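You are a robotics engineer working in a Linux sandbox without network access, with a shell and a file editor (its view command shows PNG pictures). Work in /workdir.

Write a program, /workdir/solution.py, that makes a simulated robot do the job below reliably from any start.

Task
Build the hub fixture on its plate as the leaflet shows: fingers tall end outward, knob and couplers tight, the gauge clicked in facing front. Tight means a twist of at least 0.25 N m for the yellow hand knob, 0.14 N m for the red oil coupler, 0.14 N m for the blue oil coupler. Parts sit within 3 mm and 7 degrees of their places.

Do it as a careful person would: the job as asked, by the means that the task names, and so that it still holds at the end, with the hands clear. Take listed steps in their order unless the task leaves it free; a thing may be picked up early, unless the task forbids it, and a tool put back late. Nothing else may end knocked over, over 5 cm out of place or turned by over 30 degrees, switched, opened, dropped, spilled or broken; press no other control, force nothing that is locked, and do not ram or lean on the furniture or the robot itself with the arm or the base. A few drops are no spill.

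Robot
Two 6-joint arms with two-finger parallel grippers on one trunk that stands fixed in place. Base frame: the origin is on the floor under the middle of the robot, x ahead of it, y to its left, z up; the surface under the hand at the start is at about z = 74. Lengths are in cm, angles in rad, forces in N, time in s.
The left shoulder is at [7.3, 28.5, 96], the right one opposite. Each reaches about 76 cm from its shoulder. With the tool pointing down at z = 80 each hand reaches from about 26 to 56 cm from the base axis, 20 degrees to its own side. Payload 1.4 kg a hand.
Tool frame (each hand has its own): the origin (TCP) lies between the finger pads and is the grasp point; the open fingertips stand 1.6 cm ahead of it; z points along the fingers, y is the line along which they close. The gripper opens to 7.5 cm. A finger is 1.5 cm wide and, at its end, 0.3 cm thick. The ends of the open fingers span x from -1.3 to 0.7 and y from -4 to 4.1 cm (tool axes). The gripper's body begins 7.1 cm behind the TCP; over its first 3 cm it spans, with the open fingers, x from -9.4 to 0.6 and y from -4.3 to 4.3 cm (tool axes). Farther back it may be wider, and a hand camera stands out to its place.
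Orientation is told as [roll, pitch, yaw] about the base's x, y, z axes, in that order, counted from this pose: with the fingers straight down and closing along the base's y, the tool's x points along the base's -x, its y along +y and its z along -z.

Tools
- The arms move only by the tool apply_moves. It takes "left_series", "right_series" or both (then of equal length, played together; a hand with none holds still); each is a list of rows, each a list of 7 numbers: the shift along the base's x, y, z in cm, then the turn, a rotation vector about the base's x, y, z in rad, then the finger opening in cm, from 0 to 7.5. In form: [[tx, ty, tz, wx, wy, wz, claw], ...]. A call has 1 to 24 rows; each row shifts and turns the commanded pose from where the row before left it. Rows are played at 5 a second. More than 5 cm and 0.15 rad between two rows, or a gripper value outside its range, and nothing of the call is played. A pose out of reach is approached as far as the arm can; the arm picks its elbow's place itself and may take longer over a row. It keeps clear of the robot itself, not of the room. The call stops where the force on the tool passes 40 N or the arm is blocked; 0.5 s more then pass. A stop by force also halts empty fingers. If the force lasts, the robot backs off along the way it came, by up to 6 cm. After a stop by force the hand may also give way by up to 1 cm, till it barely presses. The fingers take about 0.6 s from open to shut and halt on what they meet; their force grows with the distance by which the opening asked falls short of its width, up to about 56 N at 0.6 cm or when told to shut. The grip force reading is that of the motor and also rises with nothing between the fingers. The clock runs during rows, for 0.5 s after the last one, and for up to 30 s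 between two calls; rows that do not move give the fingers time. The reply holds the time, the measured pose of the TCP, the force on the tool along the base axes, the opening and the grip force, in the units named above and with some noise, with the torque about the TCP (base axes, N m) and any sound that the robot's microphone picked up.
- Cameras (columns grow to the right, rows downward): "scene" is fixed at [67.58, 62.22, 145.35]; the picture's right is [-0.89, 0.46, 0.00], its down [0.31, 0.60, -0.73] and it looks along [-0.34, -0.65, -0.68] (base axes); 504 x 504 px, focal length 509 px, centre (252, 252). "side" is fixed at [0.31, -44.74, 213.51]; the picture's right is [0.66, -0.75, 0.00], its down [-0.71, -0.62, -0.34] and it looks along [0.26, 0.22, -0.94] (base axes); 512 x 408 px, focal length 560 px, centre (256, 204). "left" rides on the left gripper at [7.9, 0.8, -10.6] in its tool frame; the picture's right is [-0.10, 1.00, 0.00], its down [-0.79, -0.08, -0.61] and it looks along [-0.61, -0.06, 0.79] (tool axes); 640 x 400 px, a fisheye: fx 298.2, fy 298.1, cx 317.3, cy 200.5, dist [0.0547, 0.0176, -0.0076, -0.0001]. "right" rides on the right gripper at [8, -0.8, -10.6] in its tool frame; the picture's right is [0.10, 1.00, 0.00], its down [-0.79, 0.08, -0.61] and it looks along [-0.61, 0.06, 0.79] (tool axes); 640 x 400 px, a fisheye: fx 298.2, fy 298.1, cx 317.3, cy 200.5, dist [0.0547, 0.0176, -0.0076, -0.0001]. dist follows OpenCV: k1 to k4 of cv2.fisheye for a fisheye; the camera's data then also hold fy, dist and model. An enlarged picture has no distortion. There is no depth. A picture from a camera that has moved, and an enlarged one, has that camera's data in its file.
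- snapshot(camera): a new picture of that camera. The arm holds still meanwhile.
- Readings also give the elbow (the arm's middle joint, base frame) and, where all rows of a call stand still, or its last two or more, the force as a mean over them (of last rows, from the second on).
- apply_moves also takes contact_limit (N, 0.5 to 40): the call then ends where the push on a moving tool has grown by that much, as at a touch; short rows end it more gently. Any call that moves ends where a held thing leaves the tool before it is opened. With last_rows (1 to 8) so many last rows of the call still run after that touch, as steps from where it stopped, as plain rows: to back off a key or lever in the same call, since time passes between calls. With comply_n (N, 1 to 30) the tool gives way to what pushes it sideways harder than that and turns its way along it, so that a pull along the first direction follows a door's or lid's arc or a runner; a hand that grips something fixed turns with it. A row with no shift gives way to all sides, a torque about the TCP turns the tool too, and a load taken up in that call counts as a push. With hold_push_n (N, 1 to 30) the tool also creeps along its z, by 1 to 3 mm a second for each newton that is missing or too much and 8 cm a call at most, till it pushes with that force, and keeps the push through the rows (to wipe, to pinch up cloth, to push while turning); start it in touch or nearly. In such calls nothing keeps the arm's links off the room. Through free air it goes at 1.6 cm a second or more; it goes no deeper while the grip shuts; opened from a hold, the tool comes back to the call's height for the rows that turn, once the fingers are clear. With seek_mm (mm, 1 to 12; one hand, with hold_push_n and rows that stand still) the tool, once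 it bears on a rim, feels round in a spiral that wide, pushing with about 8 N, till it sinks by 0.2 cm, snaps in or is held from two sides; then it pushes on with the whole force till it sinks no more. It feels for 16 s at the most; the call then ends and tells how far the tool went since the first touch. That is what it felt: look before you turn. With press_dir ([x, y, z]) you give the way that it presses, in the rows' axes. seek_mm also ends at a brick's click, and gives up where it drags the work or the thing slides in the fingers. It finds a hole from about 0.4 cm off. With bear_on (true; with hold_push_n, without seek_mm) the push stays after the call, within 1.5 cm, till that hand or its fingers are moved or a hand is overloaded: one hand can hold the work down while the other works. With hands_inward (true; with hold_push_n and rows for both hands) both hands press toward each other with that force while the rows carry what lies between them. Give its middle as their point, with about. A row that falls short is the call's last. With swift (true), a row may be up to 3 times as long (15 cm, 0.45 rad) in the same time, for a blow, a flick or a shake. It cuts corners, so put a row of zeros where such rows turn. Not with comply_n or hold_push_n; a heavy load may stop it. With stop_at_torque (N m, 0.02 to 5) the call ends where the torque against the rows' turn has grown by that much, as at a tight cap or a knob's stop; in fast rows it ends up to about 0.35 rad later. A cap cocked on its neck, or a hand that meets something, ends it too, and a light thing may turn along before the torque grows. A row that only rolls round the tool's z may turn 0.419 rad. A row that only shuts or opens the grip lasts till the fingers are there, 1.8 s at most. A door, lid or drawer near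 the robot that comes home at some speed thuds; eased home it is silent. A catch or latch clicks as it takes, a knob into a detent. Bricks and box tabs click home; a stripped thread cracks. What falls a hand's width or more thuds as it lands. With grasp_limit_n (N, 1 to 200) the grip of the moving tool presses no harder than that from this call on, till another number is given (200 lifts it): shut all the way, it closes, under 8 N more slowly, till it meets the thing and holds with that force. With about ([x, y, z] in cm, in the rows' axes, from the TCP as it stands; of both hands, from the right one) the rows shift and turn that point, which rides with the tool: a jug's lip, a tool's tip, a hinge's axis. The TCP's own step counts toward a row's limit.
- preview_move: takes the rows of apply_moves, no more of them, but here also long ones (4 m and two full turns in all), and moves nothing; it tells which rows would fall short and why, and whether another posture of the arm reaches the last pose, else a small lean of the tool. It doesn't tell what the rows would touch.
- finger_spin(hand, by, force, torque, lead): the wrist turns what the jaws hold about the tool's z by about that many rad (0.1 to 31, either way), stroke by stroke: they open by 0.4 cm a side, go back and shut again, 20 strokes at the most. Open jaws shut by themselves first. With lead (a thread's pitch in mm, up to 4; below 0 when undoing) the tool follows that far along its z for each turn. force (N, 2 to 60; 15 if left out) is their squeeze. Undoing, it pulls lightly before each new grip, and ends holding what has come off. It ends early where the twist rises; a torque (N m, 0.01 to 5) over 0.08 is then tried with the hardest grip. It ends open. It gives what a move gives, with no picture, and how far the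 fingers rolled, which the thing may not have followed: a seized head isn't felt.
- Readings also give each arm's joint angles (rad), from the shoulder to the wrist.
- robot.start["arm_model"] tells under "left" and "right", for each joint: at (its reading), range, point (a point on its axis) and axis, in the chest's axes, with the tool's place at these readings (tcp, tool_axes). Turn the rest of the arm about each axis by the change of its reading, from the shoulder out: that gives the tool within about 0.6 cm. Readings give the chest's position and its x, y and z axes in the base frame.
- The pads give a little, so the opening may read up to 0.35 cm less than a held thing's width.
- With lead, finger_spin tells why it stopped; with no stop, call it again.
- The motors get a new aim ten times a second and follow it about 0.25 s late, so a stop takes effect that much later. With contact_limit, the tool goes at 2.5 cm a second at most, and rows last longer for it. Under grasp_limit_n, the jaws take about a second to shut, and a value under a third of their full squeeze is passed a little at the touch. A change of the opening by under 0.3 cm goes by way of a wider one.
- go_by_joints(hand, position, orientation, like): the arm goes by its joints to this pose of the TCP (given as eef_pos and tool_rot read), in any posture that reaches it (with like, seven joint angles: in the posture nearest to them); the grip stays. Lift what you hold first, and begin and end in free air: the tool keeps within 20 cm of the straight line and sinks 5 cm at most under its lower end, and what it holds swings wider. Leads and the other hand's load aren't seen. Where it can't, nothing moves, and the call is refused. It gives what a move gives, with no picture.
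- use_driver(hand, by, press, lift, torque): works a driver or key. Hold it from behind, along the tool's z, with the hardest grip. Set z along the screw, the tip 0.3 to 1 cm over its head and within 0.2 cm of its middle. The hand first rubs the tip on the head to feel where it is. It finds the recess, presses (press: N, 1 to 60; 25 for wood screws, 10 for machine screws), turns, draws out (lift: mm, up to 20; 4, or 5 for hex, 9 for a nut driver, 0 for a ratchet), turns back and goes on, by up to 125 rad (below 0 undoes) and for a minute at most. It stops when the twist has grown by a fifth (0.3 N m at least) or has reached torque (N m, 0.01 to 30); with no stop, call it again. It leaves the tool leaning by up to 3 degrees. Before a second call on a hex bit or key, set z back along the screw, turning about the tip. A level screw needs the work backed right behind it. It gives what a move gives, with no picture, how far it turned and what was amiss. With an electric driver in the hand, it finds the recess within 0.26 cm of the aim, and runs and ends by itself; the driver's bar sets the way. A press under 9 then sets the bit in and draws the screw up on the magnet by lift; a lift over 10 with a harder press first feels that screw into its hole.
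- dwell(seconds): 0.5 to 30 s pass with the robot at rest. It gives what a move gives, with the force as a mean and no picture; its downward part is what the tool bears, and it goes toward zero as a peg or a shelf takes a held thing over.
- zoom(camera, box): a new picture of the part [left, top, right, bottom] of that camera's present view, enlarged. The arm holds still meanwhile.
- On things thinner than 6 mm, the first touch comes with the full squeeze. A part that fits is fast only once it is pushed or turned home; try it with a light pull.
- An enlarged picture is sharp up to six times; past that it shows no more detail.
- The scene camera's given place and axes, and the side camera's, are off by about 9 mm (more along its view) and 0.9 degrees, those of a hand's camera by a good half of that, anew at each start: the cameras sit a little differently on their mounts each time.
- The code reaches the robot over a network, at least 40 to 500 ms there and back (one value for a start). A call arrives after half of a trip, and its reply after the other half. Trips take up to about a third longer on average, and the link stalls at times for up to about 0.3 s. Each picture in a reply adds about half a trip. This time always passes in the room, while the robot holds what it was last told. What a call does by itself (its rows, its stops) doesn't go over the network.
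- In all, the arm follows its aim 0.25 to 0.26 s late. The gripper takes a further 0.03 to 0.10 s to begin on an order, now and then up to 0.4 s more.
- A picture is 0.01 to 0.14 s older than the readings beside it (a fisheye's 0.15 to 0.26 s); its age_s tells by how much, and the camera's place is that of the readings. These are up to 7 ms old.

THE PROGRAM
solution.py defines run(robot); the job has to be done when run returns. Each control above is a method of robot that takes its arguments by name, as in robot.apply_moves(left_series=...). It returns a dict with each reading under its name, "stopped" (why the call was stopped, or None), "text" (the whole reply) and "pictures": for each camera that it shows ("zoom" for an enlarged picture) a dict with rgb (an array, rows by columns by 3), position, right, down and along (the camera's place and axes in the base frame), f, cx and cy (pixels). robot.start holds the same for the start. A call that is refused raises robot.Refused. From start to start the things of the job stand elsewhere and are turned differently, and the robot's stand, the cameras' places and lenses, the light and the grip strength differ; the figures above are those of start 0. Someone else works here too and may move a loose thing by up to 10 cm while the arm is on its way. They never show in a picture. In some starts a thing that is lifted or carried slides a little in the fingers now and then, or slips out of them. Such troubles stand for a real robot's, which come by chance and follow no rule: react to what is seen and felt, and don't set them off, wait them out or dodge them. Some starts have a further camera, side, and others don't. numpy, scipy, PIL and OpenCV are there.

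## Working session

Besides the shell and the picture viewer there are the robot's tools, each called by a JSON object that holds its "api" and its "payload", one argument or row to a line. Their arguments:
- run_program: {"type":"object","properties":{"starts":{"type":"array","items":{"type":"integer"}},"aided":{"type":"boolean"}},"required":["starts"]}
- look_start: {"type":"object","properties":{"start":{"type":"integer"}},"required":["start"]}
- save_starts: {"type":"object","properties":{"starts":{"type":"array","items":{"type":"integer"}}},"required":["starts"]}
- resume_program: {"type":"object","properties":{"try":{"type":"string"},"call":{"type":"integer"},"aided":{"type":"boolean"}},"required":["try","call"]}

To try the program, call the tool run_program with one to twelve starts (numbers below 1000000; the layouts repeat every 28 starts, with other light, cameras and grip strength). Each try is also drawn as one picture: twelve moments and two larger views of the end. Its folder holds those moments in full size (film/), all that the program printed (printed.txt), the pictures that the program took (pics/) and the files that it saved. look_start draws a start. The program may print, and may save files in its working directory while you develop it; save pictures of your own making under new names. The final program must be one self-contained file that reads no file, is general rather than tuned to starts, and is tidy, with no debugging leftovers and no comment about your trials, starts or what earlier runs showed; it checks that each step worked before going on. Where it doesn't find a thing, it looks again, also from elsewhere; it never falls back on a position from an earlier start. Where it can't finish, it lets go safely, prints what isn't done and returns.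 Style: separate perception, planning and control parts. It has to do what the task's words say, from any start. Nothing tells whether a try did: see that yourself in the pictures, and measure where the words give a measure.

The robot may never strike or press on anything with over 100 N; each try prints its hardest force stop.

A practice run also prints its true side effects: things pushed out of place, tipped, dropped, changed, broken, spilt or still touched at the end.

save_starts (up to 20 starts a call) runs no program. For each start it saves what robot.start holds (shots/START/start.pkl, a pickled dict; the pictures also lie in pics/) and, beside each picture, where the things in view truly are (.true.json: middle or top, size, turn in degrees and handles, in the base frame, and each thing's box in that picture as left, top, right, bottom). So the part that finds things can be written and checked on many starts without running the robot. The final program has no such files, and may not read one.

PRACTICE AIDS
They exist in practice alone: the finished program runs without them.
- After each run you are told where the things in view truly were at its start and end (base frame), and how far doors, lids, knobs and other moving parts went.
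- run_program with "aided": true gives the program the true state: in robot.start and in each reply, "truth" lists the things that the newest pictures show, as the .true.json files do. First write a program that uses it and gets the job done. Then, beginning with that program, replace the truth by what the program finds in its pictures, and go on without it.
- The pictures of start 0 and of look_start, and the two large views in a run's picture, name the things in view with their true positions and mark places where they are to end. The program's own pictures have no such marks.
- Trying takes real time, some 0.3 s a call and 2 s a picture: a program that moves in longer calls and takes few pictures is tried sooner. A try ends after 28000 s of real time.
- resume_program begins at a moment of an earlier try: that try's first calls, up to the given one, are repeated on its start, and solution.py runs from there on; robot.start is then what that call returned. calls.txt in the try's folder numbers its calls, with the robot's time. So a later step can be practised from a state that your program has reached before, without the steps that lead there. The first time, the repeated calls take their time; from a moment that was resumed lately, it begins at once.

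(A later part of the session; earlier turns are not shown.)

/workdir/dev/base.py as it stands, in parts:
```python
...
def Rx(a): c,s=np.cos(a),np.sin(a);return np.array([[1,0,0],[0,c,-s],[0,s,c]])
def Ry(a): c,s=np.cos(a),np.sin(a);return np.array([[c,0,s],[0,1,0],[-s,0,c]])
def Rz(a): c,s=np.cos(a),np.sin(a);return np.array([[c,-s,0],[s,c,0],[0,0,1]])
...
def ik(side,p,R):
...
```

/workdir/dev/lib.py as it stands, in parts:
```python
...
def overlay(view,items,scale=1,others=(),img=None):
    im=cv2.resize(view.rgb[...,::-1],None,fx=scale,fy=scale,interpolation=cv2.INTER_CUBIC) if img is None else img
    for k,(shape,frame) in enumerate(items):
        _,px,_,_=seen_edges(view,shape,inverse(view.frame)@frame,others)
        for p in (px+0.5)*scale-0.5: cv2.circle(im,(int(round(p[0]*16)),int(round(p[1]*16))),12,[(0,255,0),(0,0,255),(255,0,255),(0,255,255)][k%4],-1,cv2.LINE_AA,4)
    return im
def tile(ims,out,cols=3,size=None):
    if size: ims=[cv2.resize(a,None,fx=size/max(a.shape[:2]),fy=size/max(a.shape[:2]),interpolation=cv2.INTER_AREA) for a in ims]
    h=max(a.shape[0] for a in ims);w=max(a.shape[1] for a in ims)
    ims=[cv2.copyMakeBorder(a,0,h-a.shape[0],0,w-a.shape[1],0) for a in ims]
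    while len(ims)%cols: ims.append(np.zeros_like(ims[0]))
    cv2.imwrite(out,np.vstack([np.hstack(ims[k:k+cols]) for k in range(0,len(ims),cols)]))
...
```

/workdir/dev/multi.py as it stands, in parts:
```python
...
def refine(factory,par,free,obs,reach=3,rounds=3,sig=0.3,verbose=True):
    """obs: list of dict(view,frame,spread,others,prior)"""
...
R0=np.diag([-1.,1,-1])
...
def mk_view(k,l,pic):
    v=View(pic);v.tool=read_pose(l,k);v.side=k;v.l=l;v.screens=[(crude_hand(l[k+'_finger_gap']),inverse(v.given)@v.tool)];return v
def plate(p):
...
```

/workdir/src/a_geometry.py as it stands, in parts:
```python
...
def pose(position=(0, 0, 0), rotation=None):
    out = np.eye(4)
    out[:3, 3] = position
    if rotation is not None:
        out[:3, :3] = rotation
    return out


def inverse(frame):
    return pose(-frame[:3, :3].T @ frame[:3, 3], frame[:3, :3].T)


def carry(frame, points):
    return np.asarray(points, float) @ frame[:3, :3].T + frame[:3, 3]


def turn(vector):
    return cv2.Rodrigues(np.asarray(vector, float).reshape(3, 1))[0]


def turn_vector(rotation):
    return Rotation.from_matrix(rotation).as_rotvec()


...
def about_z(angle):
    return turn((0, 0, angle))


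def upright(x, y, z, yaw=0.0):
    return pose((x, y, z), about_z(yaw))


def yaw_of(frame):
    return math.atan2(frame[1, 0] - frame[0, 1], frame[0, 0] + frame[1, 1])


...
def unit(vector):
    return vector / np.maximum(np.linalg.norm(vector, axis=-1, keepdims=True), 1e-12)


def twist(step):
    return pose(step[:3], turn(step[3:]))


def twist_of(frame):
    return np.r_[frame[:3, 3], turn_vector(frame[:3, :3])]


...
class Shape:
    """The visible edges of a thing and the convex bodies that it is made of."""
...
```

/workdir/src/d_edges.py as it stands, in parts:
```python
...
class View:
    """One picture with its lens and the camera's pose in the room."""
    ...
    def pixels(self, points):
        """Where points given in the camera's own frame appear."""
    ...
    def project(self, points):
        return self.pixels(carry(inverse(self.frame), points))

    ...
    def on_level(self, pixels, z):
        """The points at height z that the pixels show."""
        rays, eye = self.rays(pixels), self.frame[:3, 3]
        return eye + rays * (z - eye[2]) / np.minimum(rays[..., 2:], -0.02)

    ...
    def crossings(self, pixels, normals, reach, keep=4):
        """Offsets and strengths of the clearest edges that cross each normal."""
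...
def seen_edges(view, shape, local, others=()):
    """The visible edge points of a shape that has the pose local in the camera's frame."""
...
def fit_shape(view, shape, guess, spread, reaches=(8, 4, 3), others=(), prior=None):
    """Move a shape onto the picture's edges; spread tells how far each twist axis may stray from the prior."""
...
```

View /workdir/w/a.png

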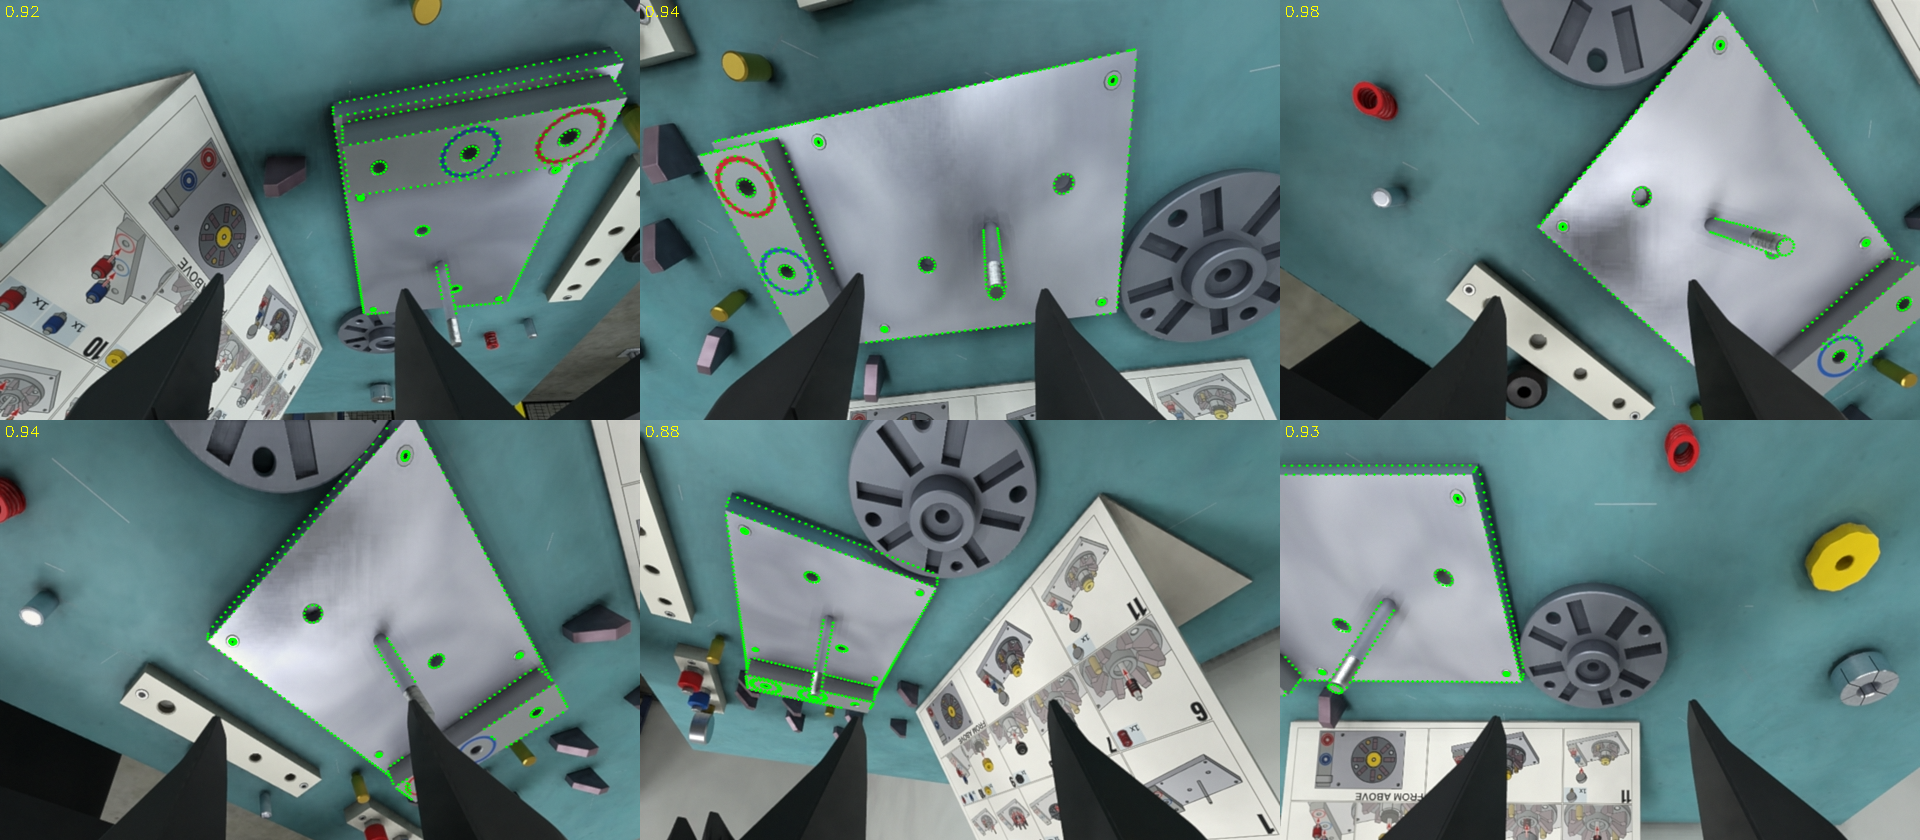

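```bash
cd /workdir; cat >> dev/multi.py <<'E'
PL=dict(hx=8.5,y0=-17,y1=9.0,th=1.6,mx=8.0,py=-14.5,mw=2.0,mh=2.5,dr=0.62,dx=2.105,dy=5.081,s0=-10.,s1=7.8,sr=0.42,si=0.19,sz=0.14,sx=7.3,px=5.8,ro=1.8,ri=1.5,pr=0.52,gr=0.5,tr=0.49,tz=9.45,tt=0.39)
def blobs(mask,amin=12):
    n,lab,st,c=cv2.connectedComponentsWithStats(mask.astype(np.uint8));return [c[i] for i in range(1,n) if st[i,4]>=amin]
def find_plate(v,sh):
    r,g,b=np.moveaxis(v.rgb.astype(float)+8,2,0);best=Fit(None)
    for a in blobs((r>1.7*g)&(r>1.6*b)):
        for c in blobs((b>1.7*r)&(b>1.25*g)):
            A,C=v.on_level(np.array([a,c]),78.1);d=C-A
            if not 4.3<np.linalg.norm(d)<7.5: continue
            yaw=math.atan2(d[1],d[0])
            if abs(yaw)>0.8: continue
            f=fit_shape(v,sh,upright(*C,yaw)@pose((0,14.5,-2.5)),[2,2,2,.08,.08,.1],(24,16,8,4,3))
            if f.support*f.count>best.support*best.count: best=f
    return best
E
cat > w/t.py <<'E'
exec(open('dev/multi.py').read())
sh=plate(PL);out={}
for st in (0,2,4,12):
    log=pickle.load(open(f'runs/005_start{st}/log.pkl','rb'));V=[mk_view(k,l,pic) for k,l,pic,_,_ in log];F=[find_plate(v,sh) for v in V]
    good=[f.support>0.75 and f.count>200 for f in F]
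    P0=upright(*np.median([f.frame[:3,3] for f,g in zip(F,good) if g],0)[:2],75.6,np.median([yaw_of(f.frame) for f,g in zip(F,good) if g]))
    E={k:np.median([twist_of(inverse(v.frame)@P0@inverse(f.frame)@v.frame) for v,f,g in zip(V,F,good) if g and v.side==k],0) for k in('left','right')}
    Ew={k:np.median([turn_vector((P0@inverse(f.frame))[:3,:3]) for v,f,g in zip(V,F,good) if g and v.side==k],0) for k in('left','right')}
    res=[]
    for v,f,g in zip(V,F,good):
        if not g:
            for s in (1,0.5,1.5):
                Tc=pose(v.frame[:3,3],turn(s*Ew[v.side])@v.frame[:3,:3])
                f2=fit_shape(v,sh,v.frame@inverse(Tc)@P0,[2,2,2,.08,.08,.1],(24,16,8,4,3))
                if f2.support>f.support: f=f2
        if f.support>0.75 and f.count>150:
            f=fit_shape(v,sh,f.frame,[5,5,5,.5,.5,.5],(3,3,2))
            res.append(dict(side=v.side,tool=v.tool,given=v.given,local=inverse(v.frame)@f.frame,info=f.information,support=f.support,fish=v.distortion is not None,l={k:x for k,x in v.l.items() if k not in('pictures','truth')}))
    print(st,P0[:3,3],yaw_of(P0)/DEG,sum(good),len(res),len(V),{k:e/DEG for k,e in Ew.items()});out[st]=(P0,res)
pickle.dump(out,open('w/cal.pkl','wb'))
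P0,res=out[2]
for r in res[::2]:
    Tc=P0@inverse(r['local']);q=np.delete(r['l'][r['side']+'_joint angles'],2);A=about_z(-q[0]*(1 if r['side']=='right' else -1))
    print(r['side'][0],int(r['fish']),q.round(1),(A@(Tc[:3,3]-r['given'][:3,3])).round(2),(A@turn_vector(Tc[:3,:3]@r['given'][:3,:3].T)/DEG).round(2),round(r['support'],2))
E
time python3 w/t.py
```

```text
0 [42.958 -9.999 75.6  ] 1.2971195956284225 25 52 54 {'left': array([ 2.146, -2.017, -1.041]), 'right': array([-2.46 ,  2.399,  0.023])}
2 [49.024 -5.266 75.6  ] -0.3675000789621056 16 44 54 {'left': array([2.294, 0.771, 2.615]), 'right': array([ 1.074,  2.993, -0.023])}
4 [52.221  3.607 75.6  ] 0.8342326536115099 31 52 54 {'left': array([-0.388, -0.981,  3.324]), 'right': array([ 1.935, -0.714, -0.223])}
12 [47.928 -5.347 75.6  ] 2.7801331887028895 9 50 54 {'left': array([1.108, 0.26 , 1.16 ]), 'right': array([-2.915,  4.42 , -0.282])}
r 1 [0.1 0.2 1.9 0.8 1.7 0. ] [0.68 0.5  0.48] [1.63 3.55 0.12] 0.78
r 1 [1.  0.5 1.6 0.6 1.9 0.9] [ 0.28 -1.29 -0.31] [1.72 4.29 0.58] 0.9
r 1 [ 0.5  0.8  1.1  1.2  1.6 -1.6] [ 1.52 -2.1  -0.63] [2.04 2.59 0.05] 0.88
r 1 [ 0.5  0.4  1.5  1.   1.6 -0.1] [ 0.79 -0.9   0.41] [ 1.67  3.26 -0.06] 0.84
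r 1 [-0.1  0.   1.9  1.1  1.1 -1.1] [ 0.89  0.14 -0.54] [ 1.89  2.34 -0.17] 0.79
r 1 [ 0.5  0.7  1.   1.4  1.7 -1.8] [ 1.75 -2.24 -0.64] [ 2.21  2.59 -0.3 ] 0.81
r 1 [ 0.4  0.   1.9  1.   1.2 -1.1] [ 1.02 -1.43 -0.52] [ 1.56  2.47 -0.08] 0.78
r 1 [ 0.2  0.1  2.   0.9  1.2 -0.8] [ 0.9  -0.6  -0.28] [1.55 2.39 0.07] 0.79
r 1 [0.1 0.  2.1 0.6 1.6 0.3] [0.72 0.81 0.11] [1.54 3.46 0.7 ] 0.87
r 1 [ 0.4  0.3  1.7  0.9  1.5 -0.3] [ 0.69 -0.95  0.05] [1.46 3.34 0.19] 0.84
l 1 [1.  0.6 1.2 1.2 1.9 1. ] [ 0.31  2.06 -0.38] [1.99 2.01 2.41] 0.81
l 1 [0.7 0.8 1.1 1.  1.7 0.4] [ 0.73  1.49 -0.19] [1.26 2.05 2.63] 0.81
l 0 [ 0.5  0.7  1.1  1.4  1.2 -1. ] [0.59 1.55 0.38] [2.39 2.45 1.92] 0.82
l 1 [ 0.4  0.8  0.8  1.1  1.5 -0.2] [ 1.    0.83 -0.07] [1.03 2.56 2.98] 0.83
l 1 [ 0.5  0.4  1.5  1.1  1.3 -0.6] [0.6  1.46 0.53] [1.97 3.26 2.41] 0.82
l 1 [ 0.3  0.2  1.7  0.7  1.7 -0. ] [ 1.36  0.65 -0.14] [0.54 2.25 2.55] 0.74
l 1 [ 0.6  0.2  2.   0.4  1.6 -0.2] [ 0.53  1.21 -0.27] [0.41 1.92 2.67] 0.8
l 1 [1.  0.3 1.8 0.6 1.8 0.7] [ 0.06  2.   -0.29] [0.92 1.88 2.7 ] 0.83
l 1 [0.7 0.  2.  0.7 1.6 0. ] [ 0.44  1.55 -0.07] [1.04 2.31 3.01] 0.77
l 1 [0.7 0.5 1.4 1.1 1.9 1.1] [ 1.15  1.8  -0.39] [1.66 1.71 1.96] 0.79
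l 1 [0.5 0.6 1.3 1.  1.6 0.9] [ 1.81  1.39 -0.06] [1.39 3.12 2.56] 0.85
l 1 [ 0.7  0.3  1.7  1.1  1.5 -1.7] [ 0.15  2.65 -0.04] [1.35 2.   2.3 ] 0.8
real	0m46.476s
user	0m46.111s
sys	0m1.418s
```

```bash
cd /workdir; cat > w/t.py <<'E'
exec(open('dev/multi.py').read())
sh=plate(PL);ims=[];cal=pickle.load(open('w/cal.pkl','rb'))
for st in (2,4,12):
    log=pickle.load(open(f'runs/005_start{st}/log.pkl','rb'));V=[mk_view(k,l,pic) for k,l,pic,_,_ in log];obs=[]
    for r in cal[st][1]:
        v=[v for v in V if np.allclose(v.given,r['given']) and (v.distortion is not None)==r['fish']][0]
        if not r['fish']: obs.append(dict(view=v,frame=v.frame@r['local'],spread=[2,2,2,.1,.1,.1]))
    o=max(obs,key=lambda o:len(seen_edges(o['view'],sh,inverse(o['view'].frame)@o['frame'])[0]))
    ims.append(overlay(o['view'],[(sh,o['frame'])])[:420])
    free=[k for k in PL if k not in('hx','sr','si')]
    p=refine(plate,PL,free,obs,6,4,verbose=False);p=refine(plate,p,free,obs,3,4)
tile(ims,'w/a.png',3)
E
time python3 w/t.py
```

```text
support 0.855 y0=-17.001(0.048) y1=9.036(0.033) th=1.534(0.036) mx=7.983(0.027) py=-14.490(0.042) mw=2.021(0.016) mh=2.526(0.029) dr=0.580(0.021) dx=2.124(0.031) dy=5.088(0.033) s0=-10.009(0.043) s1=7.811(0.036) sz=0.118(0.024) sx=7.285(0.020) px=5.778(0.025) ro=1.826(0.018) ri=1.505(0.020) pr=0.525(0.025) gr=0.510(0.042) tr=0.487(0.018) tz=9.323(0.055) tt=0.469(0.036)
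support 0.865 y0=-17.019(0.047) y1=9.044(0.034) th=1.663(0.031) mx=8.013(0.029) py=-14.523(0.039) mw=2.020(0.014) mh=2.508(0.025) dr=0.595(0.017) dx=2.099(0.026) dy=5.075(0.027) s0=-10.007(0.035) s1=7.820(0.032) sz=0.105(0.020) sx=7.293(0.018) px=5.777(0.025) ro=1.818(0.016) ri=1.513(0.017) pr=0.503(0.022) gr=0.492(0.039) tr=0.490(0.013) tz=9.471(0.047) tt=0.359(0.040)
support 0.875 y0=-16.965(0.048) y1=8.998(0.028) th=1.740(0.035) mx=7.991(0.023) py=-14.400(0.033) mw=2.020(0.014) mh=2.537(0.022) dr=0.606(0.017) dx=2.126(0.025) dy=5.073(0.025) s0=-9.937(0.038) s1=7.785(0.029) sz=0.106(0.023) sx=7.295(0.018) px=5.782(0.021) ro=1.815(0.015) ri=1.497(0.017) pr=0.512(0.020) gr=0.468(0.046) tr=0.472(0.013) tz=9.387(0.044) tt=0.381(0.024)
real	0m14.314s
user	0m13.863s
sys	0m0.628s
```

View /workdir/w/a.png

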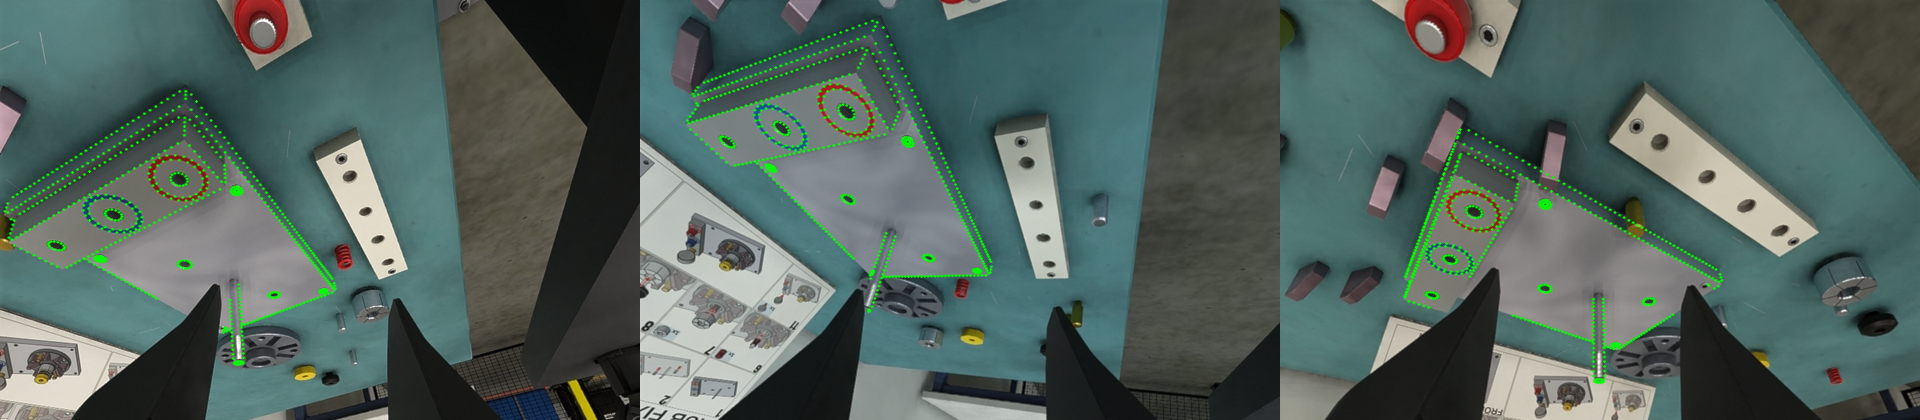

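```bash
cd /workdir; cat > w/kin.py <<'E'
exec(open('dev/multi.py').read())
import sys;sys.path.insert(0,'dev');import base as B
from scipy.optimize import least_squares
cal=pickle.load(open('w/cal.pkl','rb'))
def chain(side,q):
    m=1 if side=='right' else -1;P=[];Ax=[]
    p=np.array([6,-30*m,91.9]);P.append(p);Ax.append(np.array([0,0,m]))
    A=B.Rz(m*q[0]);p=np.array([6,-30*m,96.])+A@[2,0,0];P.append(p);Ax.append(A[:,1])
    A=A@B.Ry(q[1]);p=p+A@[0,0,26.4];P.append(p);Ax.append(A[:,1])
    A=A@B.Ry(q[2]);p=p+A@[-6,0,24.5];P.append(p);Ax.append(A[:,1])
    A=A@B.Ry(q[3]-np.pi);p=p+A@[0,0,-7.42];P.append(p);Ax.append(-m*A[:,0])
    A=A@B.Rx(-m*(q[4]-np.pi/2));P.append(p);Ax.append(-m*A[:,2]);R=A@B.Rz(-m*q[5])@R0
    return np.array(P),np.array(Ax),pose(p+R@B.WT,R)
def grav(side,q):
    P,Ax,T=chain(side,q);C=[(P[1]+P[2])/2,(P[2]+P[3])/2,P[4],carry(T,[-4.0,0,-11])];M=[1.3,1.0,0.7,0.9];first=[1,2,3,5]
    return np.array([sum(np.cross(c-P[j],[0,0,-9.81*m])@Ax[j]/100 for c,m,f in zip(C,M,first) if f>=j) for j in range(6)])
def run(st,terms,show=False):
    P0,res=cal[st];mount={k:np.mean([inverse(r['tool'])@r['given'] for r in res if r['side']==k],0) for k in('left','right')}
    for k in mount: mount[k][:3,:3]=Rotation.from_matrix(mount[k][:3,:3]).as_matrix()
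    for r in res:
        T=r['given']@inverse(mount[r['side']]);r['q']=B.ik(r['side'],T[:3,3],T[:3,:3])[0];r['g']=grav(r['side'],r['q'])
        P,Ax,T=chain(r['side'],r['q']);F=np.array(r['l'][r['side']+'_ft_force']);M=np.array(r['l'][r['side']+'_wrist_torque'])
        r['tau']=np.array([(np.cross(T[:3,3]-P[j],F)/100+M)@Ax[j] for j in range(6)])
        r['W']=np.linalg.cholesky(np.linalg.inv(np.linalg.inv(r['info'])+np.diag([0.03]*3+[0.0012]*3)**2)).T
    sig=dict(off=[.1]*6,cam=[.6]*3+[.012]*3,grav=[.03]*6,sgn=[.03]*6,fr=[.03]*6,base=[1]*3+[.03]*3,gain=[.03]*6,tool=[1,1,1,.1,.1,.1],sin=[.03]*6,cos=[.03]*6)
    S=np.concatenate([sig[t] for t in terms]);n=len(S)
    def f(x,raw=False):
        Pl=upright(x[0],x[1],75.6,x[2]);out=[];R=[]
        for r in res:
            y=dict(zip(terms,x[3+n*(r['side']=='left'):][:n].reshape(-1,6)));z=np.zeros(6);g=lambda t:y.get(t,z)
            q=r['q']+g('off')+g('grav')*r['g']+g('sgn')*np.tanh(r['g']/0.05)+g('fr')*r['tau']+g('gain')*(r['q']-[0.5,0.4,1.5,1,1.57,0])+g('sin')*np.sin(r['q'])+g('cos')*np.cos(r['q'])
            o=pose((6,-30 if r['side']=='right' else 30,92))
            Tc=o@twist(g('base'))@inverse(o)@chain(r['side'],q)[2]@twist(g('tool'))@mount[r['side']]@twist(g('cam'))
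            e=twist_of(inverse(r['local'])@inverse(Tc)@Pl);out.append(r['W']@e)
            Tm=Pl@inverse(r['local']);R.append(np.r_[(Tm@inverse(mount[r['side']]))[:3,3]-(Tc@inverse(mount[r['side']]))[:3,3],turn_vector(Tm[:3,:3]@Tc[:3,:3].T)/DEG])
        return np.array(R) if raw else np.concatenate(out+[x[3:]/np.r_[S,S]])
    r=least_squares(f,np.r_[P0[:2,3],yaw_of(P0),np.zeros(2*n)],loss='soft_l1',f_scale=2,max_nfev=12);R=f(r.x,True)
    print(st,terms,'cost',round(r.cost),'mad',1.48*np.median(np.abs(R),0),r.x[:3])
    if show:
        for s,y in zip('RL',r.x[3:].reshape(2,-1,6)):
            for t,v in zip(terms,y): print('   ',s,t,v)
    return R
if __name__=='__main__':
  for st in (0,4):
    for terms in (['off','cam'],['off','cam','grav'],['off','cam','sgn'],['off','cam','base'],['off','cam','gain'],['off','cam','fr']): run(st,terms)
    run(st,['off','cam','grav','sgn','base','gain'],True)
E
time python3 w/kin.py
```

```text
0 ['off', 'cam'] cost 2971 mad [0.736 0.411 0.265 0.467 1.803 0.264] [ 42.957 -10.      0.023]
0 ['off', 'cam', 'grav'] cost 5211 mad [0.721 0.584 0.259 1.776 2.706 0.715] [42.958 -9.999  0.024]
0 ['off', 'cam', 'sgn'] cost 2704 mad [0.655 0.343 0.246 0.319 1.565 0.471] [ 42.956 -10.001   0.017]
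0 ['off', 'cam', 'base'] cost 2893 mad [0.71  0.391 0.317 0.73  1.904 0.223] [ 42.957 -10.      0.022]
0 ['off', 'cam', 'gain'] cost 2724 mad [0.676 0.389 0.322 0.474 1.915 0.237] [ 42.957 -10.      0.026]
0 ['off', 'cam', 'fr'] cost 2814 mad [0.727 0.401 0.285 0.456 1.932 0.179] [ 42.957 -10.      0.025]
0 ['off', 'cam', 'grav', 'sgn', 'base', 'gain'] cost 4885 mad [0.782 0.51  0.288 1.531 2.411 0.74 ] [42.958 -9.999  0.024]
    R off [-0.001  0.001  0.     0.001  0.004 -0.001]
    R cam [-0.     0.     0.     0.001 -0.002 -0.002]
    R grav [ 0.    -0.001  0.001  0.001 -0.     0.   ]
    R sgn [ 0.     0.001  0.     0.004 -0.001  0.   ]
    R base [ 0.    -0.     0.    -0.003 -0.001 -0.001]
    R gain [-0.002 -0.001  0.    -0.     0.    -0.001]
    L off [-0.006  0.    -0.    -0.001  0.01  -0.005]
    L cam [ 0.    -0.    -0.     0.004  0.002  0.006]
    L grav [-0.     0.001 -0.     0.     0.     0.   ]
    L sgn [ 0.     0.    -0.     0.001  0.001  0.   ]
    L base [ 0.     0.    -0.     0.005 -0.004  0.006]
    L gain [-0.002 -0.     0.    -0.    -0.001  0.001]
4 ['off', 'cam'] cost 1570 mad [0.401 0.407 0.413 1.003 1.027 0.201] [52.229  3.613 -0.004]
4 ['off', 'cam', 'grav'] cost 2462 mad [0.636 0.765 0.681 1.14  1.33  0.426] [52.222  3.608  0.003]
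4 ['off', 'cam', 'sgn'] cost 1711 mad [0.542 0.428 0.648 1.168 1.845 0.264] [52.223  3.609 -0.006]
4 ['off', 'cam', 'base'] cost 2170 mad [0.673 0.458 0.636 1.124 2.065 0.318] [52.222  3.609 -0.004]
4 ['off', 'cam', 'gain'] cost 1355 mad [0.43  0.399 0.61  0.999 1.629 0.388] [52.223  3.609 -0.004]
4 ['off', 'cam', 'fr'] cost 1610 mad [0.466 0.457 0.542 1.057 1.537 0.23 ] [52.225  3.611 -0.004]
4 ['off', 'cam', 'grav', 'sgn', 'base', 'gain'] cost 2260 mad [0.465 0.544 0.708 1.151 1.612 0.598] [52.222  3.608  0.003]
    R off [-0.003 -0.003 -0.    -0.009 -0.014  0.008]
    R cam [ 0.    -0.001 -0.     0.008 -0.004  0.006]
    R grav [-0.     0.001  0.002  0.001  0.001 -0.   ]
    R sgn [ 0.    -0.003 -0.    -0.003  0.004 -0.   ]
    R base [-0.    -0.    -0.     0.005  0.    -0.003]
    R gain [ 0.002  0.003  0.001 -0.004 -0.003  0.001]
    L off [ 0.001  0.002 -0.001 -0.007  0.002  0.024]
    L cam [-0.     0.     0.001 -0.012  0.012 -0.017]
    L grav [ 0.     0.001 -0.    -0.    -0.001  0.   ]
    L sgn [-0.     0.002 -0.001 -0.002  0.004  0.   ]
    L base [-0.    -0.    -0.     0.003  0.006 -0.001]
    L gain [ 0.004 -0.003  0.003 -0.001  0.003  0.013]
real	2m7.802s
user	2m14.182s
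sys	0m0.172s
```

```bash
cd /workdir; python3 - <<'E'
s=open('w/kin.py').read()
a=s.index("    r=least_squares");b=s.index("    print(st,terms")
s=s[:a]+'''    x=np.r_[P0[:2,3],yaw_of(P0),np.zeros(2*n)];N=len(res)
    for it in range(7):
        e=f(x)
        if it in(0,2): J=np.stack([(f(x+1e-5*d)-e)/1e-5 for d in np.eye(len(x))],1)
        c=(e[:6*N].reshape(-1,6)**2).sum(1);w=np.r_[np.repeat(1/(1+c/(max(12,2*np.median(c)))),6),np.ones(2*n)]
        x=x-np.linalg.solve(J.T@(J*w[:,None]),J.T@(w*e))
    class r: pass
    r.x=x;r.cost=np.median(c)*10;R=f(x,True)
'''+s[b:]
open('w/kin.py','w').write(s)
E
export OMP_NUM_THREADS=1 OPENBLAS_NUM_THREADS=1; time python3 w/kin.py
```

```text
0 ['off', 'cam'] cost 373 mad [0.178 0.143 0.126 0.118 0.563 0.217] [ 41.212 -11.928  -0.026]
0 ['off', 'cam', 'grav'] cost 256 mad [0.121 0.126 0.064 0.194 0.394 0.244] [ 41.178 -11.979  -0.026]
0 ['off', 'cam', 'sgn'] cost 278 mad [0.167 0.11  0.117 0.132 0.437 0.226] [ 41.303 -11.876  -0.023]
0 ['off', 'cam', 'base'] cost 240 mad [0.101 0.103 0.07  0.179 0.26  0.186] [ 41.45  -11.707  -0.022]
0 ['off', 'cam', 'gain'] cost 261 mad [0.166 0.094 0.106 0.167 0.402 0.154] [ 41.471 -11.944  -0.024]
0 ['off', 'cam', 'fr'] cost 257 mad [0.148 0.116 0.133 0.133 0.551 0.152] [ 41.273 -11.95   -0.027]
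0 ['off', 'cam', 'grav', 'sgn', 'base', 'gain'] cost 66 mad [0.075 0.082 0.063 0.107 0.167 0.13 ] [ 41.527 -11.591  -0.019]
    R off [-0.017  0.008 -0.014  0.068  0.021  0.024]
    R cam [ 0.142  0.036 -0.678 -0.003 -0.006 -0.005]
    R grav [ 0.     0.     0.001  0.001 -0.002  0.   ]
    R sgn [ 0.     0.001 -0.001  0.003  0.002  0.008]
    R base [ 0.073  0.23  -1.009  0.    -0.017 -0.002]
    R gain [-0.008 -0.001 -0.003 -0.008 -0.003  0.001]
    L off [ 0.027 -0.01   0.015 -0.002  0.034 -0.039]
    L cam [ 0.089 -0.246  0.119  0.004 -0.006 -0.005]
    L grav [ 0.     0.001 -0.002  0.008 -0.009  0.001]
    L sgn [ 0.    -0.001  0.001  0.002  0.003  0.01 ]
    L base [-0.073 -0.23  -0.533  0.003 -0.014 -0.002]
    L gain [-0.002 -0.008 -0.005 -0.004  0.005 -0.   ]
4 ['off', 'cam'] cost 353 mad [0.134 0.12  0.304 0.2   0.651 0.254] [52.802  4.613  0.012]
4 ['off', 'cam', 'grav'] cost 226 mad [0.112 0.106 0.197 0.176 0.563 0.194] [52.478  4.511  0.01 ]
4 ['off', 'cam', 'sgn'] cost 329 mad [0.116 0.109 0.299 0.197 0.632 0.257] [52.81   4.596  0.011]
4 ['off', 'cam', 'base'] cost 194 mad [0.121 0.125 0.084 0.259 0.184 0.186] [52.832  4.497  0.007]
4 ['off', 'cam', 'gain'] cost 178 mad [0.139 0.104 0.167 0.211 0.456 0.209] [52.429  4.379  0.008]
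4 ['off', 'cam', 'fr'] cost 319 mad [0.15  0.127 0.254 0.255 0.543 0.213] [52.754  4.629  0.012]
4 ['off', 'cam', 'grav', 'sgn', 'base', 'gain'] cost 58 mad [0.081 0.084 0.057 0.103 0.155 0.124] [52.76   4.482  0.007]
    R off [ 0.004  0.029 -0.006 -0.046 -0.03   0.02 ]
    R cam [-0.006 -0.589  0.128 -0.002 -0.007 -0.005]
    R grav [ 0.    -0.002  0.004  0.003 -0.016  0.   ]
    R sgn [ 0.     0.003 -0.     0.001  0.005  0.005]
    R base [-0.013 -0.273 -0.215  0.003 -0.016  0.   ]
    R gain [-0.008  0.009 -0.005  0.    -0.01   0.001]
    L off [-0.003 -0.004  0.009 -0.013  0.006  0.047]
    L cam [ 0.125  0.258  0.68   0.001  0.001 -0.001]
    L grav [ 0.     0.001 -0.     0.004  0.033 -0.001]
    L sgn [ 0.    -0.     0.001  0.001  0.    -0.01 ]
    L base [ 0.013  0.273 -0.679 -0.001 -0.019  0.   ]
    L gain [-0.004 -0.006 -0.001 -0.001  0.003 -0.   ]
real	0m50.462s
user	0m50.315s
sys	0m0.100s
```

```bash
cd /workdir; cat > w/t.py <<'E'
__name__='x'
exec(open('w/kin.py').read())
for st in (0,2,4,12):
    run(st,['off','cam','base','sgn'])
    run(st,['off','cam','base','sgn','grav'])
    run(st,['off','cam','base','sgn','gain'])
    run(st,['off','cam','base','sgn','sin','cos'])
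    run(st,['off','cam','base','sgn','gain','fr'],True)
E
export OMP_NUM_THREADS=1 OPENBLAS_NUM_THREADS=1; time python3 w/t.py
```

```text
0 ['off', 'cam', 'base', 'sgn'] cost 164 mad [0.075 0.116 0.065 0.131 0.193 0.165] [ 41.5   -11.699  -0.021]
0 ['off', 'cam', 'base', 'sgn', 'grav'] cost 92 mad [0.08  0.088 0.066 0.115 0.179 0.182] [ 41.36  -11.675  -0.022]
0 ['off', 'cam', 'base', 'sgn', 'gain'] cost 69 mad [0.073 0.083 0.066 0.103 0.151 0.124] [ 41.509 -11.562  -0.019]
0 ['off', 'cam', 'base', 'sgn', 'sin', 'cos'] cost 65 mad [0.069 0.066 0.068 0.12  0.141 0.083] [ 41.458 -11.468  -0.018]
0 ['off', 'cam', 'base', 'sgn', 'gain', 'fr'] cost 53 mad [0.061 0.06  0.054 0.071 0.145 0.103] [ 41.462 -11.506  -0.018]
    R off [-0.016  0.009 -0.006  0.067  0.02   0.024]
    R cam [ 0.153  0.054 -0.704 -0.003 -0.006 -0.005]
    R base [ 0.069  0.245 -1.016 -0.001 -0.016 -0.001]
    R sgn [ 0.     0.001 -0.001  0.003  0.002  0.004]
    R gain [-0.007  0.003 -0.005 -0.01  -0.003  0.001]
    R fr [ 0.003 -0.001 -0.001  0.001 -0.001  0.001]
    L off [ 0.026 -0.006 -0.001  0.009  0.034 -0.038]
    L cam [ 0.079 -0.065 -0.035  0.004 -0.006 -0.005]
    L base [-0.069 -0.245 -1.046  0.004 -0.013 -0.002]
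    L sgn [ 0.    -0.001 -0.     0.003  0.003  0.007]
    L gain [ 0.002  0.001 -0.007 -0.008  0.008 -0.002]
    L fr [ 0.004 -0.     0.001 -0.003  0.016 -0.013]
2 ['off', 'cam', 'base', 'sgn'] cost 107 mad [0.062 0.116 0.069 0.145 0.158 0.168] [46.295 -6.104 -0.006]
2 ['off', 'cam', 'base', 'sgn', 'grav'] cost 95 mad [0.075 0.072 0.059 0.116 0.191 0.166] [46.085 -5.958 -0.004]
2 ['off', 'cam', 'base', 'sgn', 'gain'] cost 89 mad [0.081 0.076 0.04  0.099 0.176 0.175] [46.2   -6.114 -0.006]
2 ['off', 'cam', 'base', 'sgn', 'sin', 'cos'] cost 60 mad [0.074 0.072 0.04  0.105 0.16  0.138] [46.162 -6.11  -0.006]
2 ['off', 'cam', 'base', 'sgn', 'gain', 'fr'] cost 44 mad [0.076 0.067 0.056 0.108 0.204 0.12 ] [46.239 -6.192 -0.007]
    R off [-0.02  -0.007 -0.005  0.072 -0.045 -0.015]
    R cam [ 0.346 -0.075 -1.272  0.005 -0.004 -0.005]
    R base [ 0.058 -0.06  -1.494 -0.003 -0.007 -0.002]
    R sgn [ 0.    -0.001 -0.     0.002  0.001  0.003]
    R gain [-0.001  0.006 -0.003 -0.01  -0.004  0.001]
    R fr [ 0.005  0.002 -0.    -0.002  0.003  0.01 ]
    L off [0.014 0.006 0.009 0.031 0.035 0.049]
    L cam [-0.183  0.103 -0.192  0.003  0.007  0.005]
    L base [-0.058  0.06  -0.257 -0.008 -0.005 -0.001]
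    L sgn [ 0.     0.001  0.001  0.004  0.009 -0.005]
    L gain [-0.006  0.008  0.004  0.001  0.025  0.   ]
    L fr [ 0.002  0.    -0.001  0.002 -0.001  0.007]
4 ['off', 'cam', 'base', 'sgn'] cost 151 mad [0.083 0.113 0.069 0.254 0.214 0.152] [52.813  4.425  0.005]
4 ['off', 'cam', 'base', 'sgn', 'grav'] cost 79 mad [0.087 0.088 0.057 0.135 0.189 0.137] [52.615  4.4    0.006]
4 ['off', 'cam', 'base', 'sgn', 'gain'] cost 70 mad [0.074 0.087 0.059 0.127 0.157 0.137] [52.705  4.437  0.006]
4 ['off', 'cam', 'base', 'sgn', 'sin', 'cos'] cost 48 mad [0.072 0.091 0.07  0.13  0.154 0.132] [52.722  4.34   0.004]
4 ['off', 'cam', 'base', 'sgn', 'gain', 'fr'] cost 56 mad [0.081 0.091 0.06  0.137 0.177 0.128] [52.713  4.404  0.006]
    R off [ 0.003  0.012  0.011 -0.04  -0.031  0.019]
    R cam [-0.011 -0.515  0.038 -0.001 -0.006 -0.004]
    R base [-0.008 -0.25  -0.506  0.003 -0.016  0.   ]
    R sgn [0.    0.001 0.001 0.002 0.005 0.005]
    R gain [-0.009 -0.002 -0.007 -0.005 -0.002  0.   ]
    R fr [-0.001 -0.    -0.001  0.001 -0.005 -0.004]
    L off [-0.002  0.007  0.008 -0.012  0.007  0.047]
    L cam [ 0.134  0.291  0.661  0.     0.001 -0.001]
    L base [ 0.008  0.25  -0.731 -0.002 -0.019  0.   ]
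    L sgn [ 0.     0.001  0.001  0.    -0.    -0.01 ]
    L gain [-0.003  0.    -0.005 -0.01  -0.012  0.   ]
    L fr [ 0.001  0.     0.     0.001 -0.008  0.005]
12 ['off', 'cam', 'base', 'sgn'] cost 138 mad [0.066 0.096 0.078 0.119 0.129 0.157] [45.962 -7.21  -0.038]
12 ['off', 'cam', 'base', 'sgn', 'grav'] cost 73 mad [0.061 0.055 0.068 0.135 0.14  0.133] [45.72  -7.098 -0.037]
12 ['off', 'cam', 'base', 'sgn', 'gain'] cost 51 mad [0.059 0.05  0.063 0.138 0.126 0.129] [45.894 -7.219 -0.038]
12 ['off', 'cam', 'base', 'sgn', 'sin', 'cos'] cost 49 mad [0.058 0.047 0.053 0.117 0.12  0.133] [45.889 -7.246 -0.04 ]
12 ['off', 'cam', 'base', 'sgn', 'gain', 'fr'] cost 47 mad [0.056 0.044 0.056 0.121 0.139 0.139] [45.881 -7.16  -0.037]
    R off [-0.027 -0.003 -0.001  0.116 -0.005  0.063]
    R cam [ 0.116  0.24   0.038 -0.002 -0.001 -0.001]
    R base [ 0.104 -0.251 -1.297  0.008 -0.002 -0.002]
    R sgn [ 0.    -0.    -0.     0.003  0.004 -0.002]
    R gain [-0.006  0.004 -0.003 -0.006  0.004 -0.   ]
    R fr [ 0.001  0.003 -0.003  0.002 -0.003 -0.   ]
    L off [ 0.036  0.004  0.003  0.003 -0.006 -0.029]
    L cam [ 0.229  0.174  0.779  0.005  0.    -0.   ]
    L base [-0.104  0.251 -0.602 -0.002 -0.014 -0.003]
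    L sgn [ 0.     0.     0.     0.002 -0.003  0.002]
    L gain [-0.006  0.006 -0.002 -0.01  -0.025 -0.002]
    L fr [ 0.001  0.    -0.     0.     0.01  -0.023]
real	1m37.647s
user	1m37.529s
sys	0m0.076s
```

```bash
cd /workdir; python3 -c "
exec(open('dev/lib.py').read())
ims=[]
for n in ('009','018'):
    a=cv2.imread(f'runs/007_start0/pics/{n}_zoom.png');a=(255*(a/255.)**0.5).astype(np.uint8)[160:640]
    a=cv2.resize(a,None,fx=1.5,fy=1.5,interpolation=cv2.INTER_CUBIC);ims.append(a)
tile(ims,'w/a.png',2)
"
```

```text
(no output)
```

View /workdir/w/a.png

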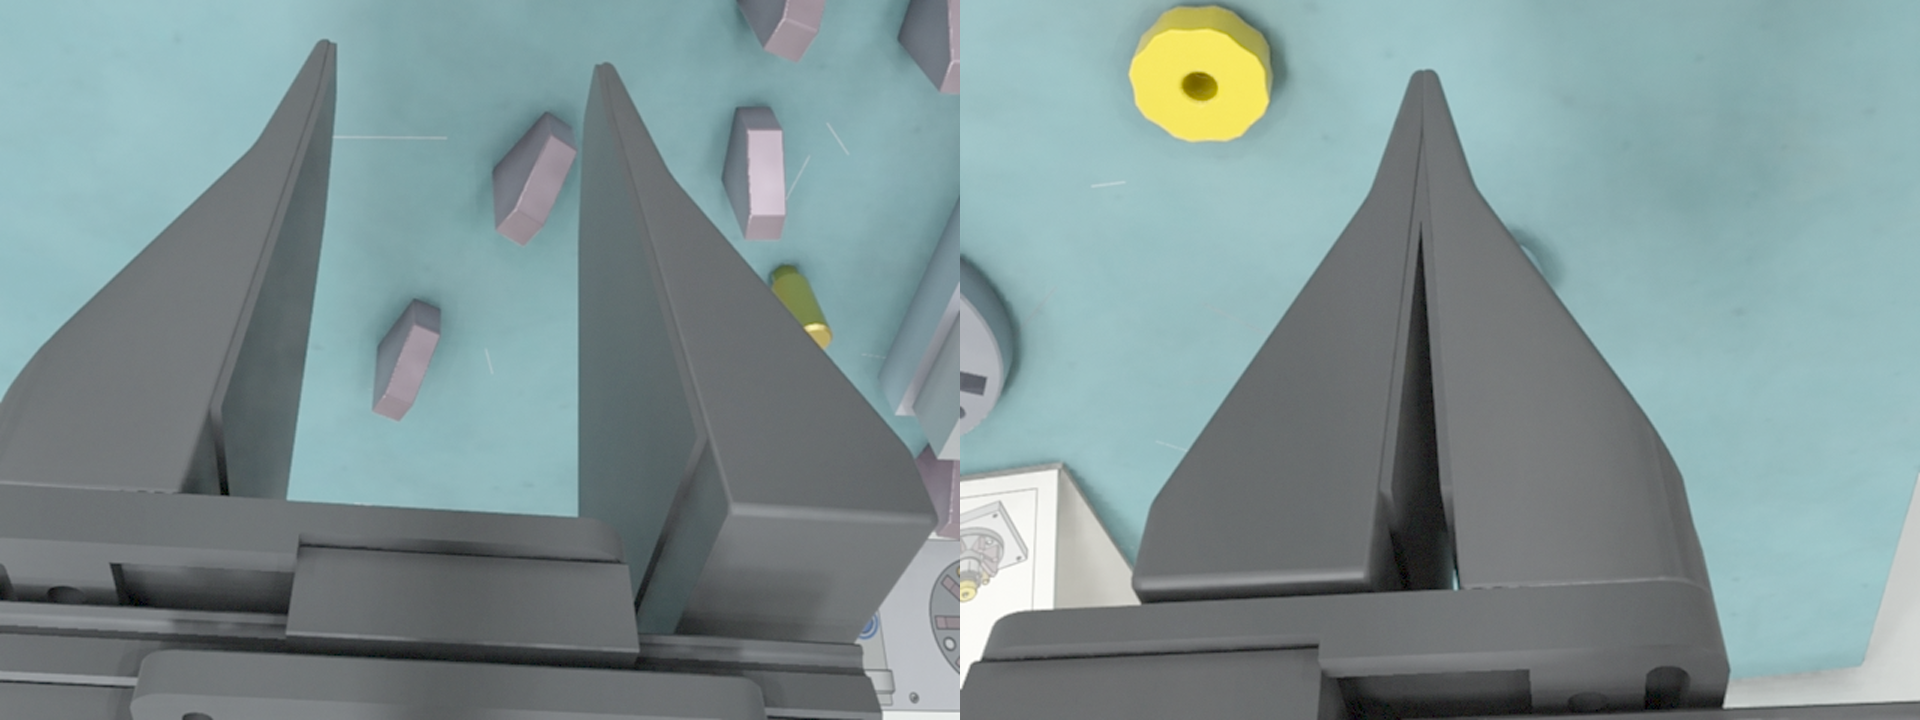

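```bash
cd /workdir; cat > w/fing.py <<'E'
exec(open('dev/multi.py').read())
from scipy.optimize import least_squares
log=pickle.load(open('runs/007_start0/log.pkl','rb'))[:8];gaps=[7.52,7.52,4,4,1.2,1.2,0,0]
log2=pickle.load(open('runs/004_start0/log.pkl','rb'))
MO={'left':pose((7.93,0.78,-10.45),np.array([[-0.0975,0.9952,0],[-0.786,-0.077,-0.6134],[-0.6103,-0.06,0.7899]]).T),'right':pose((7.98,-0.78,-10.68),np.array([[0.0975,0.9952,0],[-0.786,0.077,-0.6134],[-0.6103,0.06,0.7899]]).T)}
for k in MO: MO[k][:3,:3]=Rotation.from_matrix(MO[k][:3,:3]).as_matrix()
V=[]
for (k,l,p),g in zip(log,gaps):
    v=View(p);v.side=k;v.gap=g;V.append(v)
    if k=='left': print(l['left_finger_gap'],end=' ')
k,l,p=[x for x in log2 if x[2]['f']>1200][0];v=View(p);v.side=k;v.gap=l['right_finger_gap'];V.append(v)
v=V[3];v.frame=MO['right']@pose((0.15,0.05,-0.7));pts={}
for n,a,b in (('A',(320,42),(612,66)),('B',(255,150),(672,182)),('C',(40,352),(870,413)),('D',(336,43),(597,66)),('E',(335,115),(582,160)),('F',(288,498),(579,515))):
    uv=np.array([a,b])/1.5+[0,160]
    r=least_squares(lambda x:(v.project(np.array([[x[0],-2-x[1],x[2]],[x[0],2+x[1],x[2]]]))-uv).ravel(),[0,0,0]);print(n,r.x,r.fun);pts[n]=r.x
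def outline(P,gap):
    s=Shape(0.15)
    for m in (1,-1):
        Q=[np.array([x,m*(y+gap/2),z]) for x,y,z in P]
        for a,b,n in ((0,1,16),(1,2,20),(3,4,10),(4,5,20),(0,3,3)):
            if gap<0.5 and a>2: continue
            t=np.linspace(0.12,0.88,n)[:,None] if n>3 else np.array([[.3],[.5],[.7]]);s.points=np.vstack([s.points,Q[a]+t*(Q[b]-Q[a])]);s.tangents=np.vstack([s.tangents,np.tile(unit(Q[b]-Q[a]),(n,1))])
    return s
P0=np.array([pts[n] for n in 'ABCDEF']);x=np.r_[P0.ravel(),0.1,-0.07,0,0,0,0,0.15,0.05,-0.7,0,0,0];x0=x.copy();sg=np.r_[[0.6]*18,[.5]*3,[.01]*3,[.01]*3,[.01]*3]
cam=lambda x,k:MO[k]@twist(x[18:24] if k=='left' else x[24:30])
for reach in (24,24,12,8,8,4,4,3,3):
    M=[]
    for v in V:
        s=outline(x[:18].reshape(6,3),v.gap);v.frame=cam(x,v.side);p,px,nr,seen=seen_edges(v,s,inverse(v.frame));off,st=v.crossings(px,nr,reach);vote=st*np.exp(-.5*(off/(.6*reach))**2);b=vote.argmax(1)[:,None]
        M.append((seen,px+nr*np.take_along_axis(off,b,1),nr,np.take_along_axis(st,b,1)[:,0]>0.15))
    def f(x):
        o=[]
        for v,(seen,q,nr,ok) in zip(V,M): o.append((((v.pixels(carry(inverse(cam(x,v.side)),outline(x[:18].reshape(6,3),v.gap).points[seen]))-q)*nr).sum(1))[ok])
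        return np.concatenate(o+[(x-x0)/sg])
    for it in range(3):
        e=f(x);J=np.stack([(f(x+1e-4*d)-e)/1e-4 for d in np.eye(30)],1);w=1/(1+(e/(reach/5))**2);w[-30:]=1;x=x-np.linalg.solve(J.T@(J*w[:,None]),J.T@(w*e))
print(x[:18].reshape(6,3),x[18:24],x[24:],np.median(np.abs(e[:-30])))
ims=[]
for v in (V[0],V[3],V[8]): v.frame=cam(x,v.side);ims.append(overlay(v,[(outline(x[:18].reshape(6,3),v.gap),pose())]))
tile(ims,'w/a.png',3)
P=x[:18].reshape(6,3);R=[]
for i in range(28):
    s=pickle.load(open(f'shots/{i}/start.pkl','rb'))
    for k in('left','right'):
        v=View(s['pictures'][k]);v.frame=MO[k];f=fit_shape(v,outline(P,s[k+'_finger_gap']),pose(),[1,1,1,.002,.002,.002],(24,16,8,4,3))
        R.append(np.r_[twist_of(inverse(MO[k])@inverse(f.frame)@MO[k])[:3],f.support])
R=np.array(R)
for a in (R[::2],R[1::2]): g=a[a[:,3]>0.7];print(len(g),g.mean(0),g.std(0),np.abs(g).max(0))
print(R[[0,1,4,5,8,9,24,25]])
E
python3 w/fing.py
```

```text
7.51 4.01 1.2 0.01 A [ 1.476 -0.002  0.018] [ 0.014 -0.169 -0.014  0.172]
B [ 1.351  0.474 -2.292] [ 0.002 -0.031 -0.002  0.032]
C [ 1.352  1.828 -5.512] [-0.171  2.693  0.18  -2.836]
D [ 1.509 -0.223 -0.047] [-0.03   0.36   0.031 -0.366]
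E [ 0.344 -0.247 -0.368] [-0.661  8.4    0.672 -8.532]
F [-2.843 -0.108 -4.123] [-0.015  0.264  0.015 -0.269]
[[ 0.532  0.268  1.642]
 [ 0.508  0.78  -1.127]
 [ 0.573  2.46  -5.267]
 [ 0.321  0.015  1.806]
 [-1.29  -0.021  0.844]
 [-4.426  0.18  -2.721]] [ 0.103 -0.132 -0.043  0.004 -0.006 -0.002] [ 0.168  0.051 -0.702 -0.002 -0.006  0.   ] 0.13410435890860742
28 [ 0.029  0.106 -0.099  0.975] [0.344 0.265 0.578 0.032] [0.714 0.651 1.244 1.   ]
27 [-0.091 -0.027  0.219  0.981] [0.249 0.326 0.615 0.014] [0.518 0.71  1.384 1.   ]
[[ 0.035 -0.196  0.025  0.986]
 [ 0.08   0.056 -0.673  0.993]
 [-0.148  0.019 -0.201  0.87 ]
 [ 0.319 -0.316 -0.973  0.986]
 [ 0.121  0.091  0.747  0.986]
 [-0.135 -0.71   0.379  1.   ]
 [ 0.209  0.163  0.687  0.971]
 [ 0.038  0.126  0.21   1.   ]]
```

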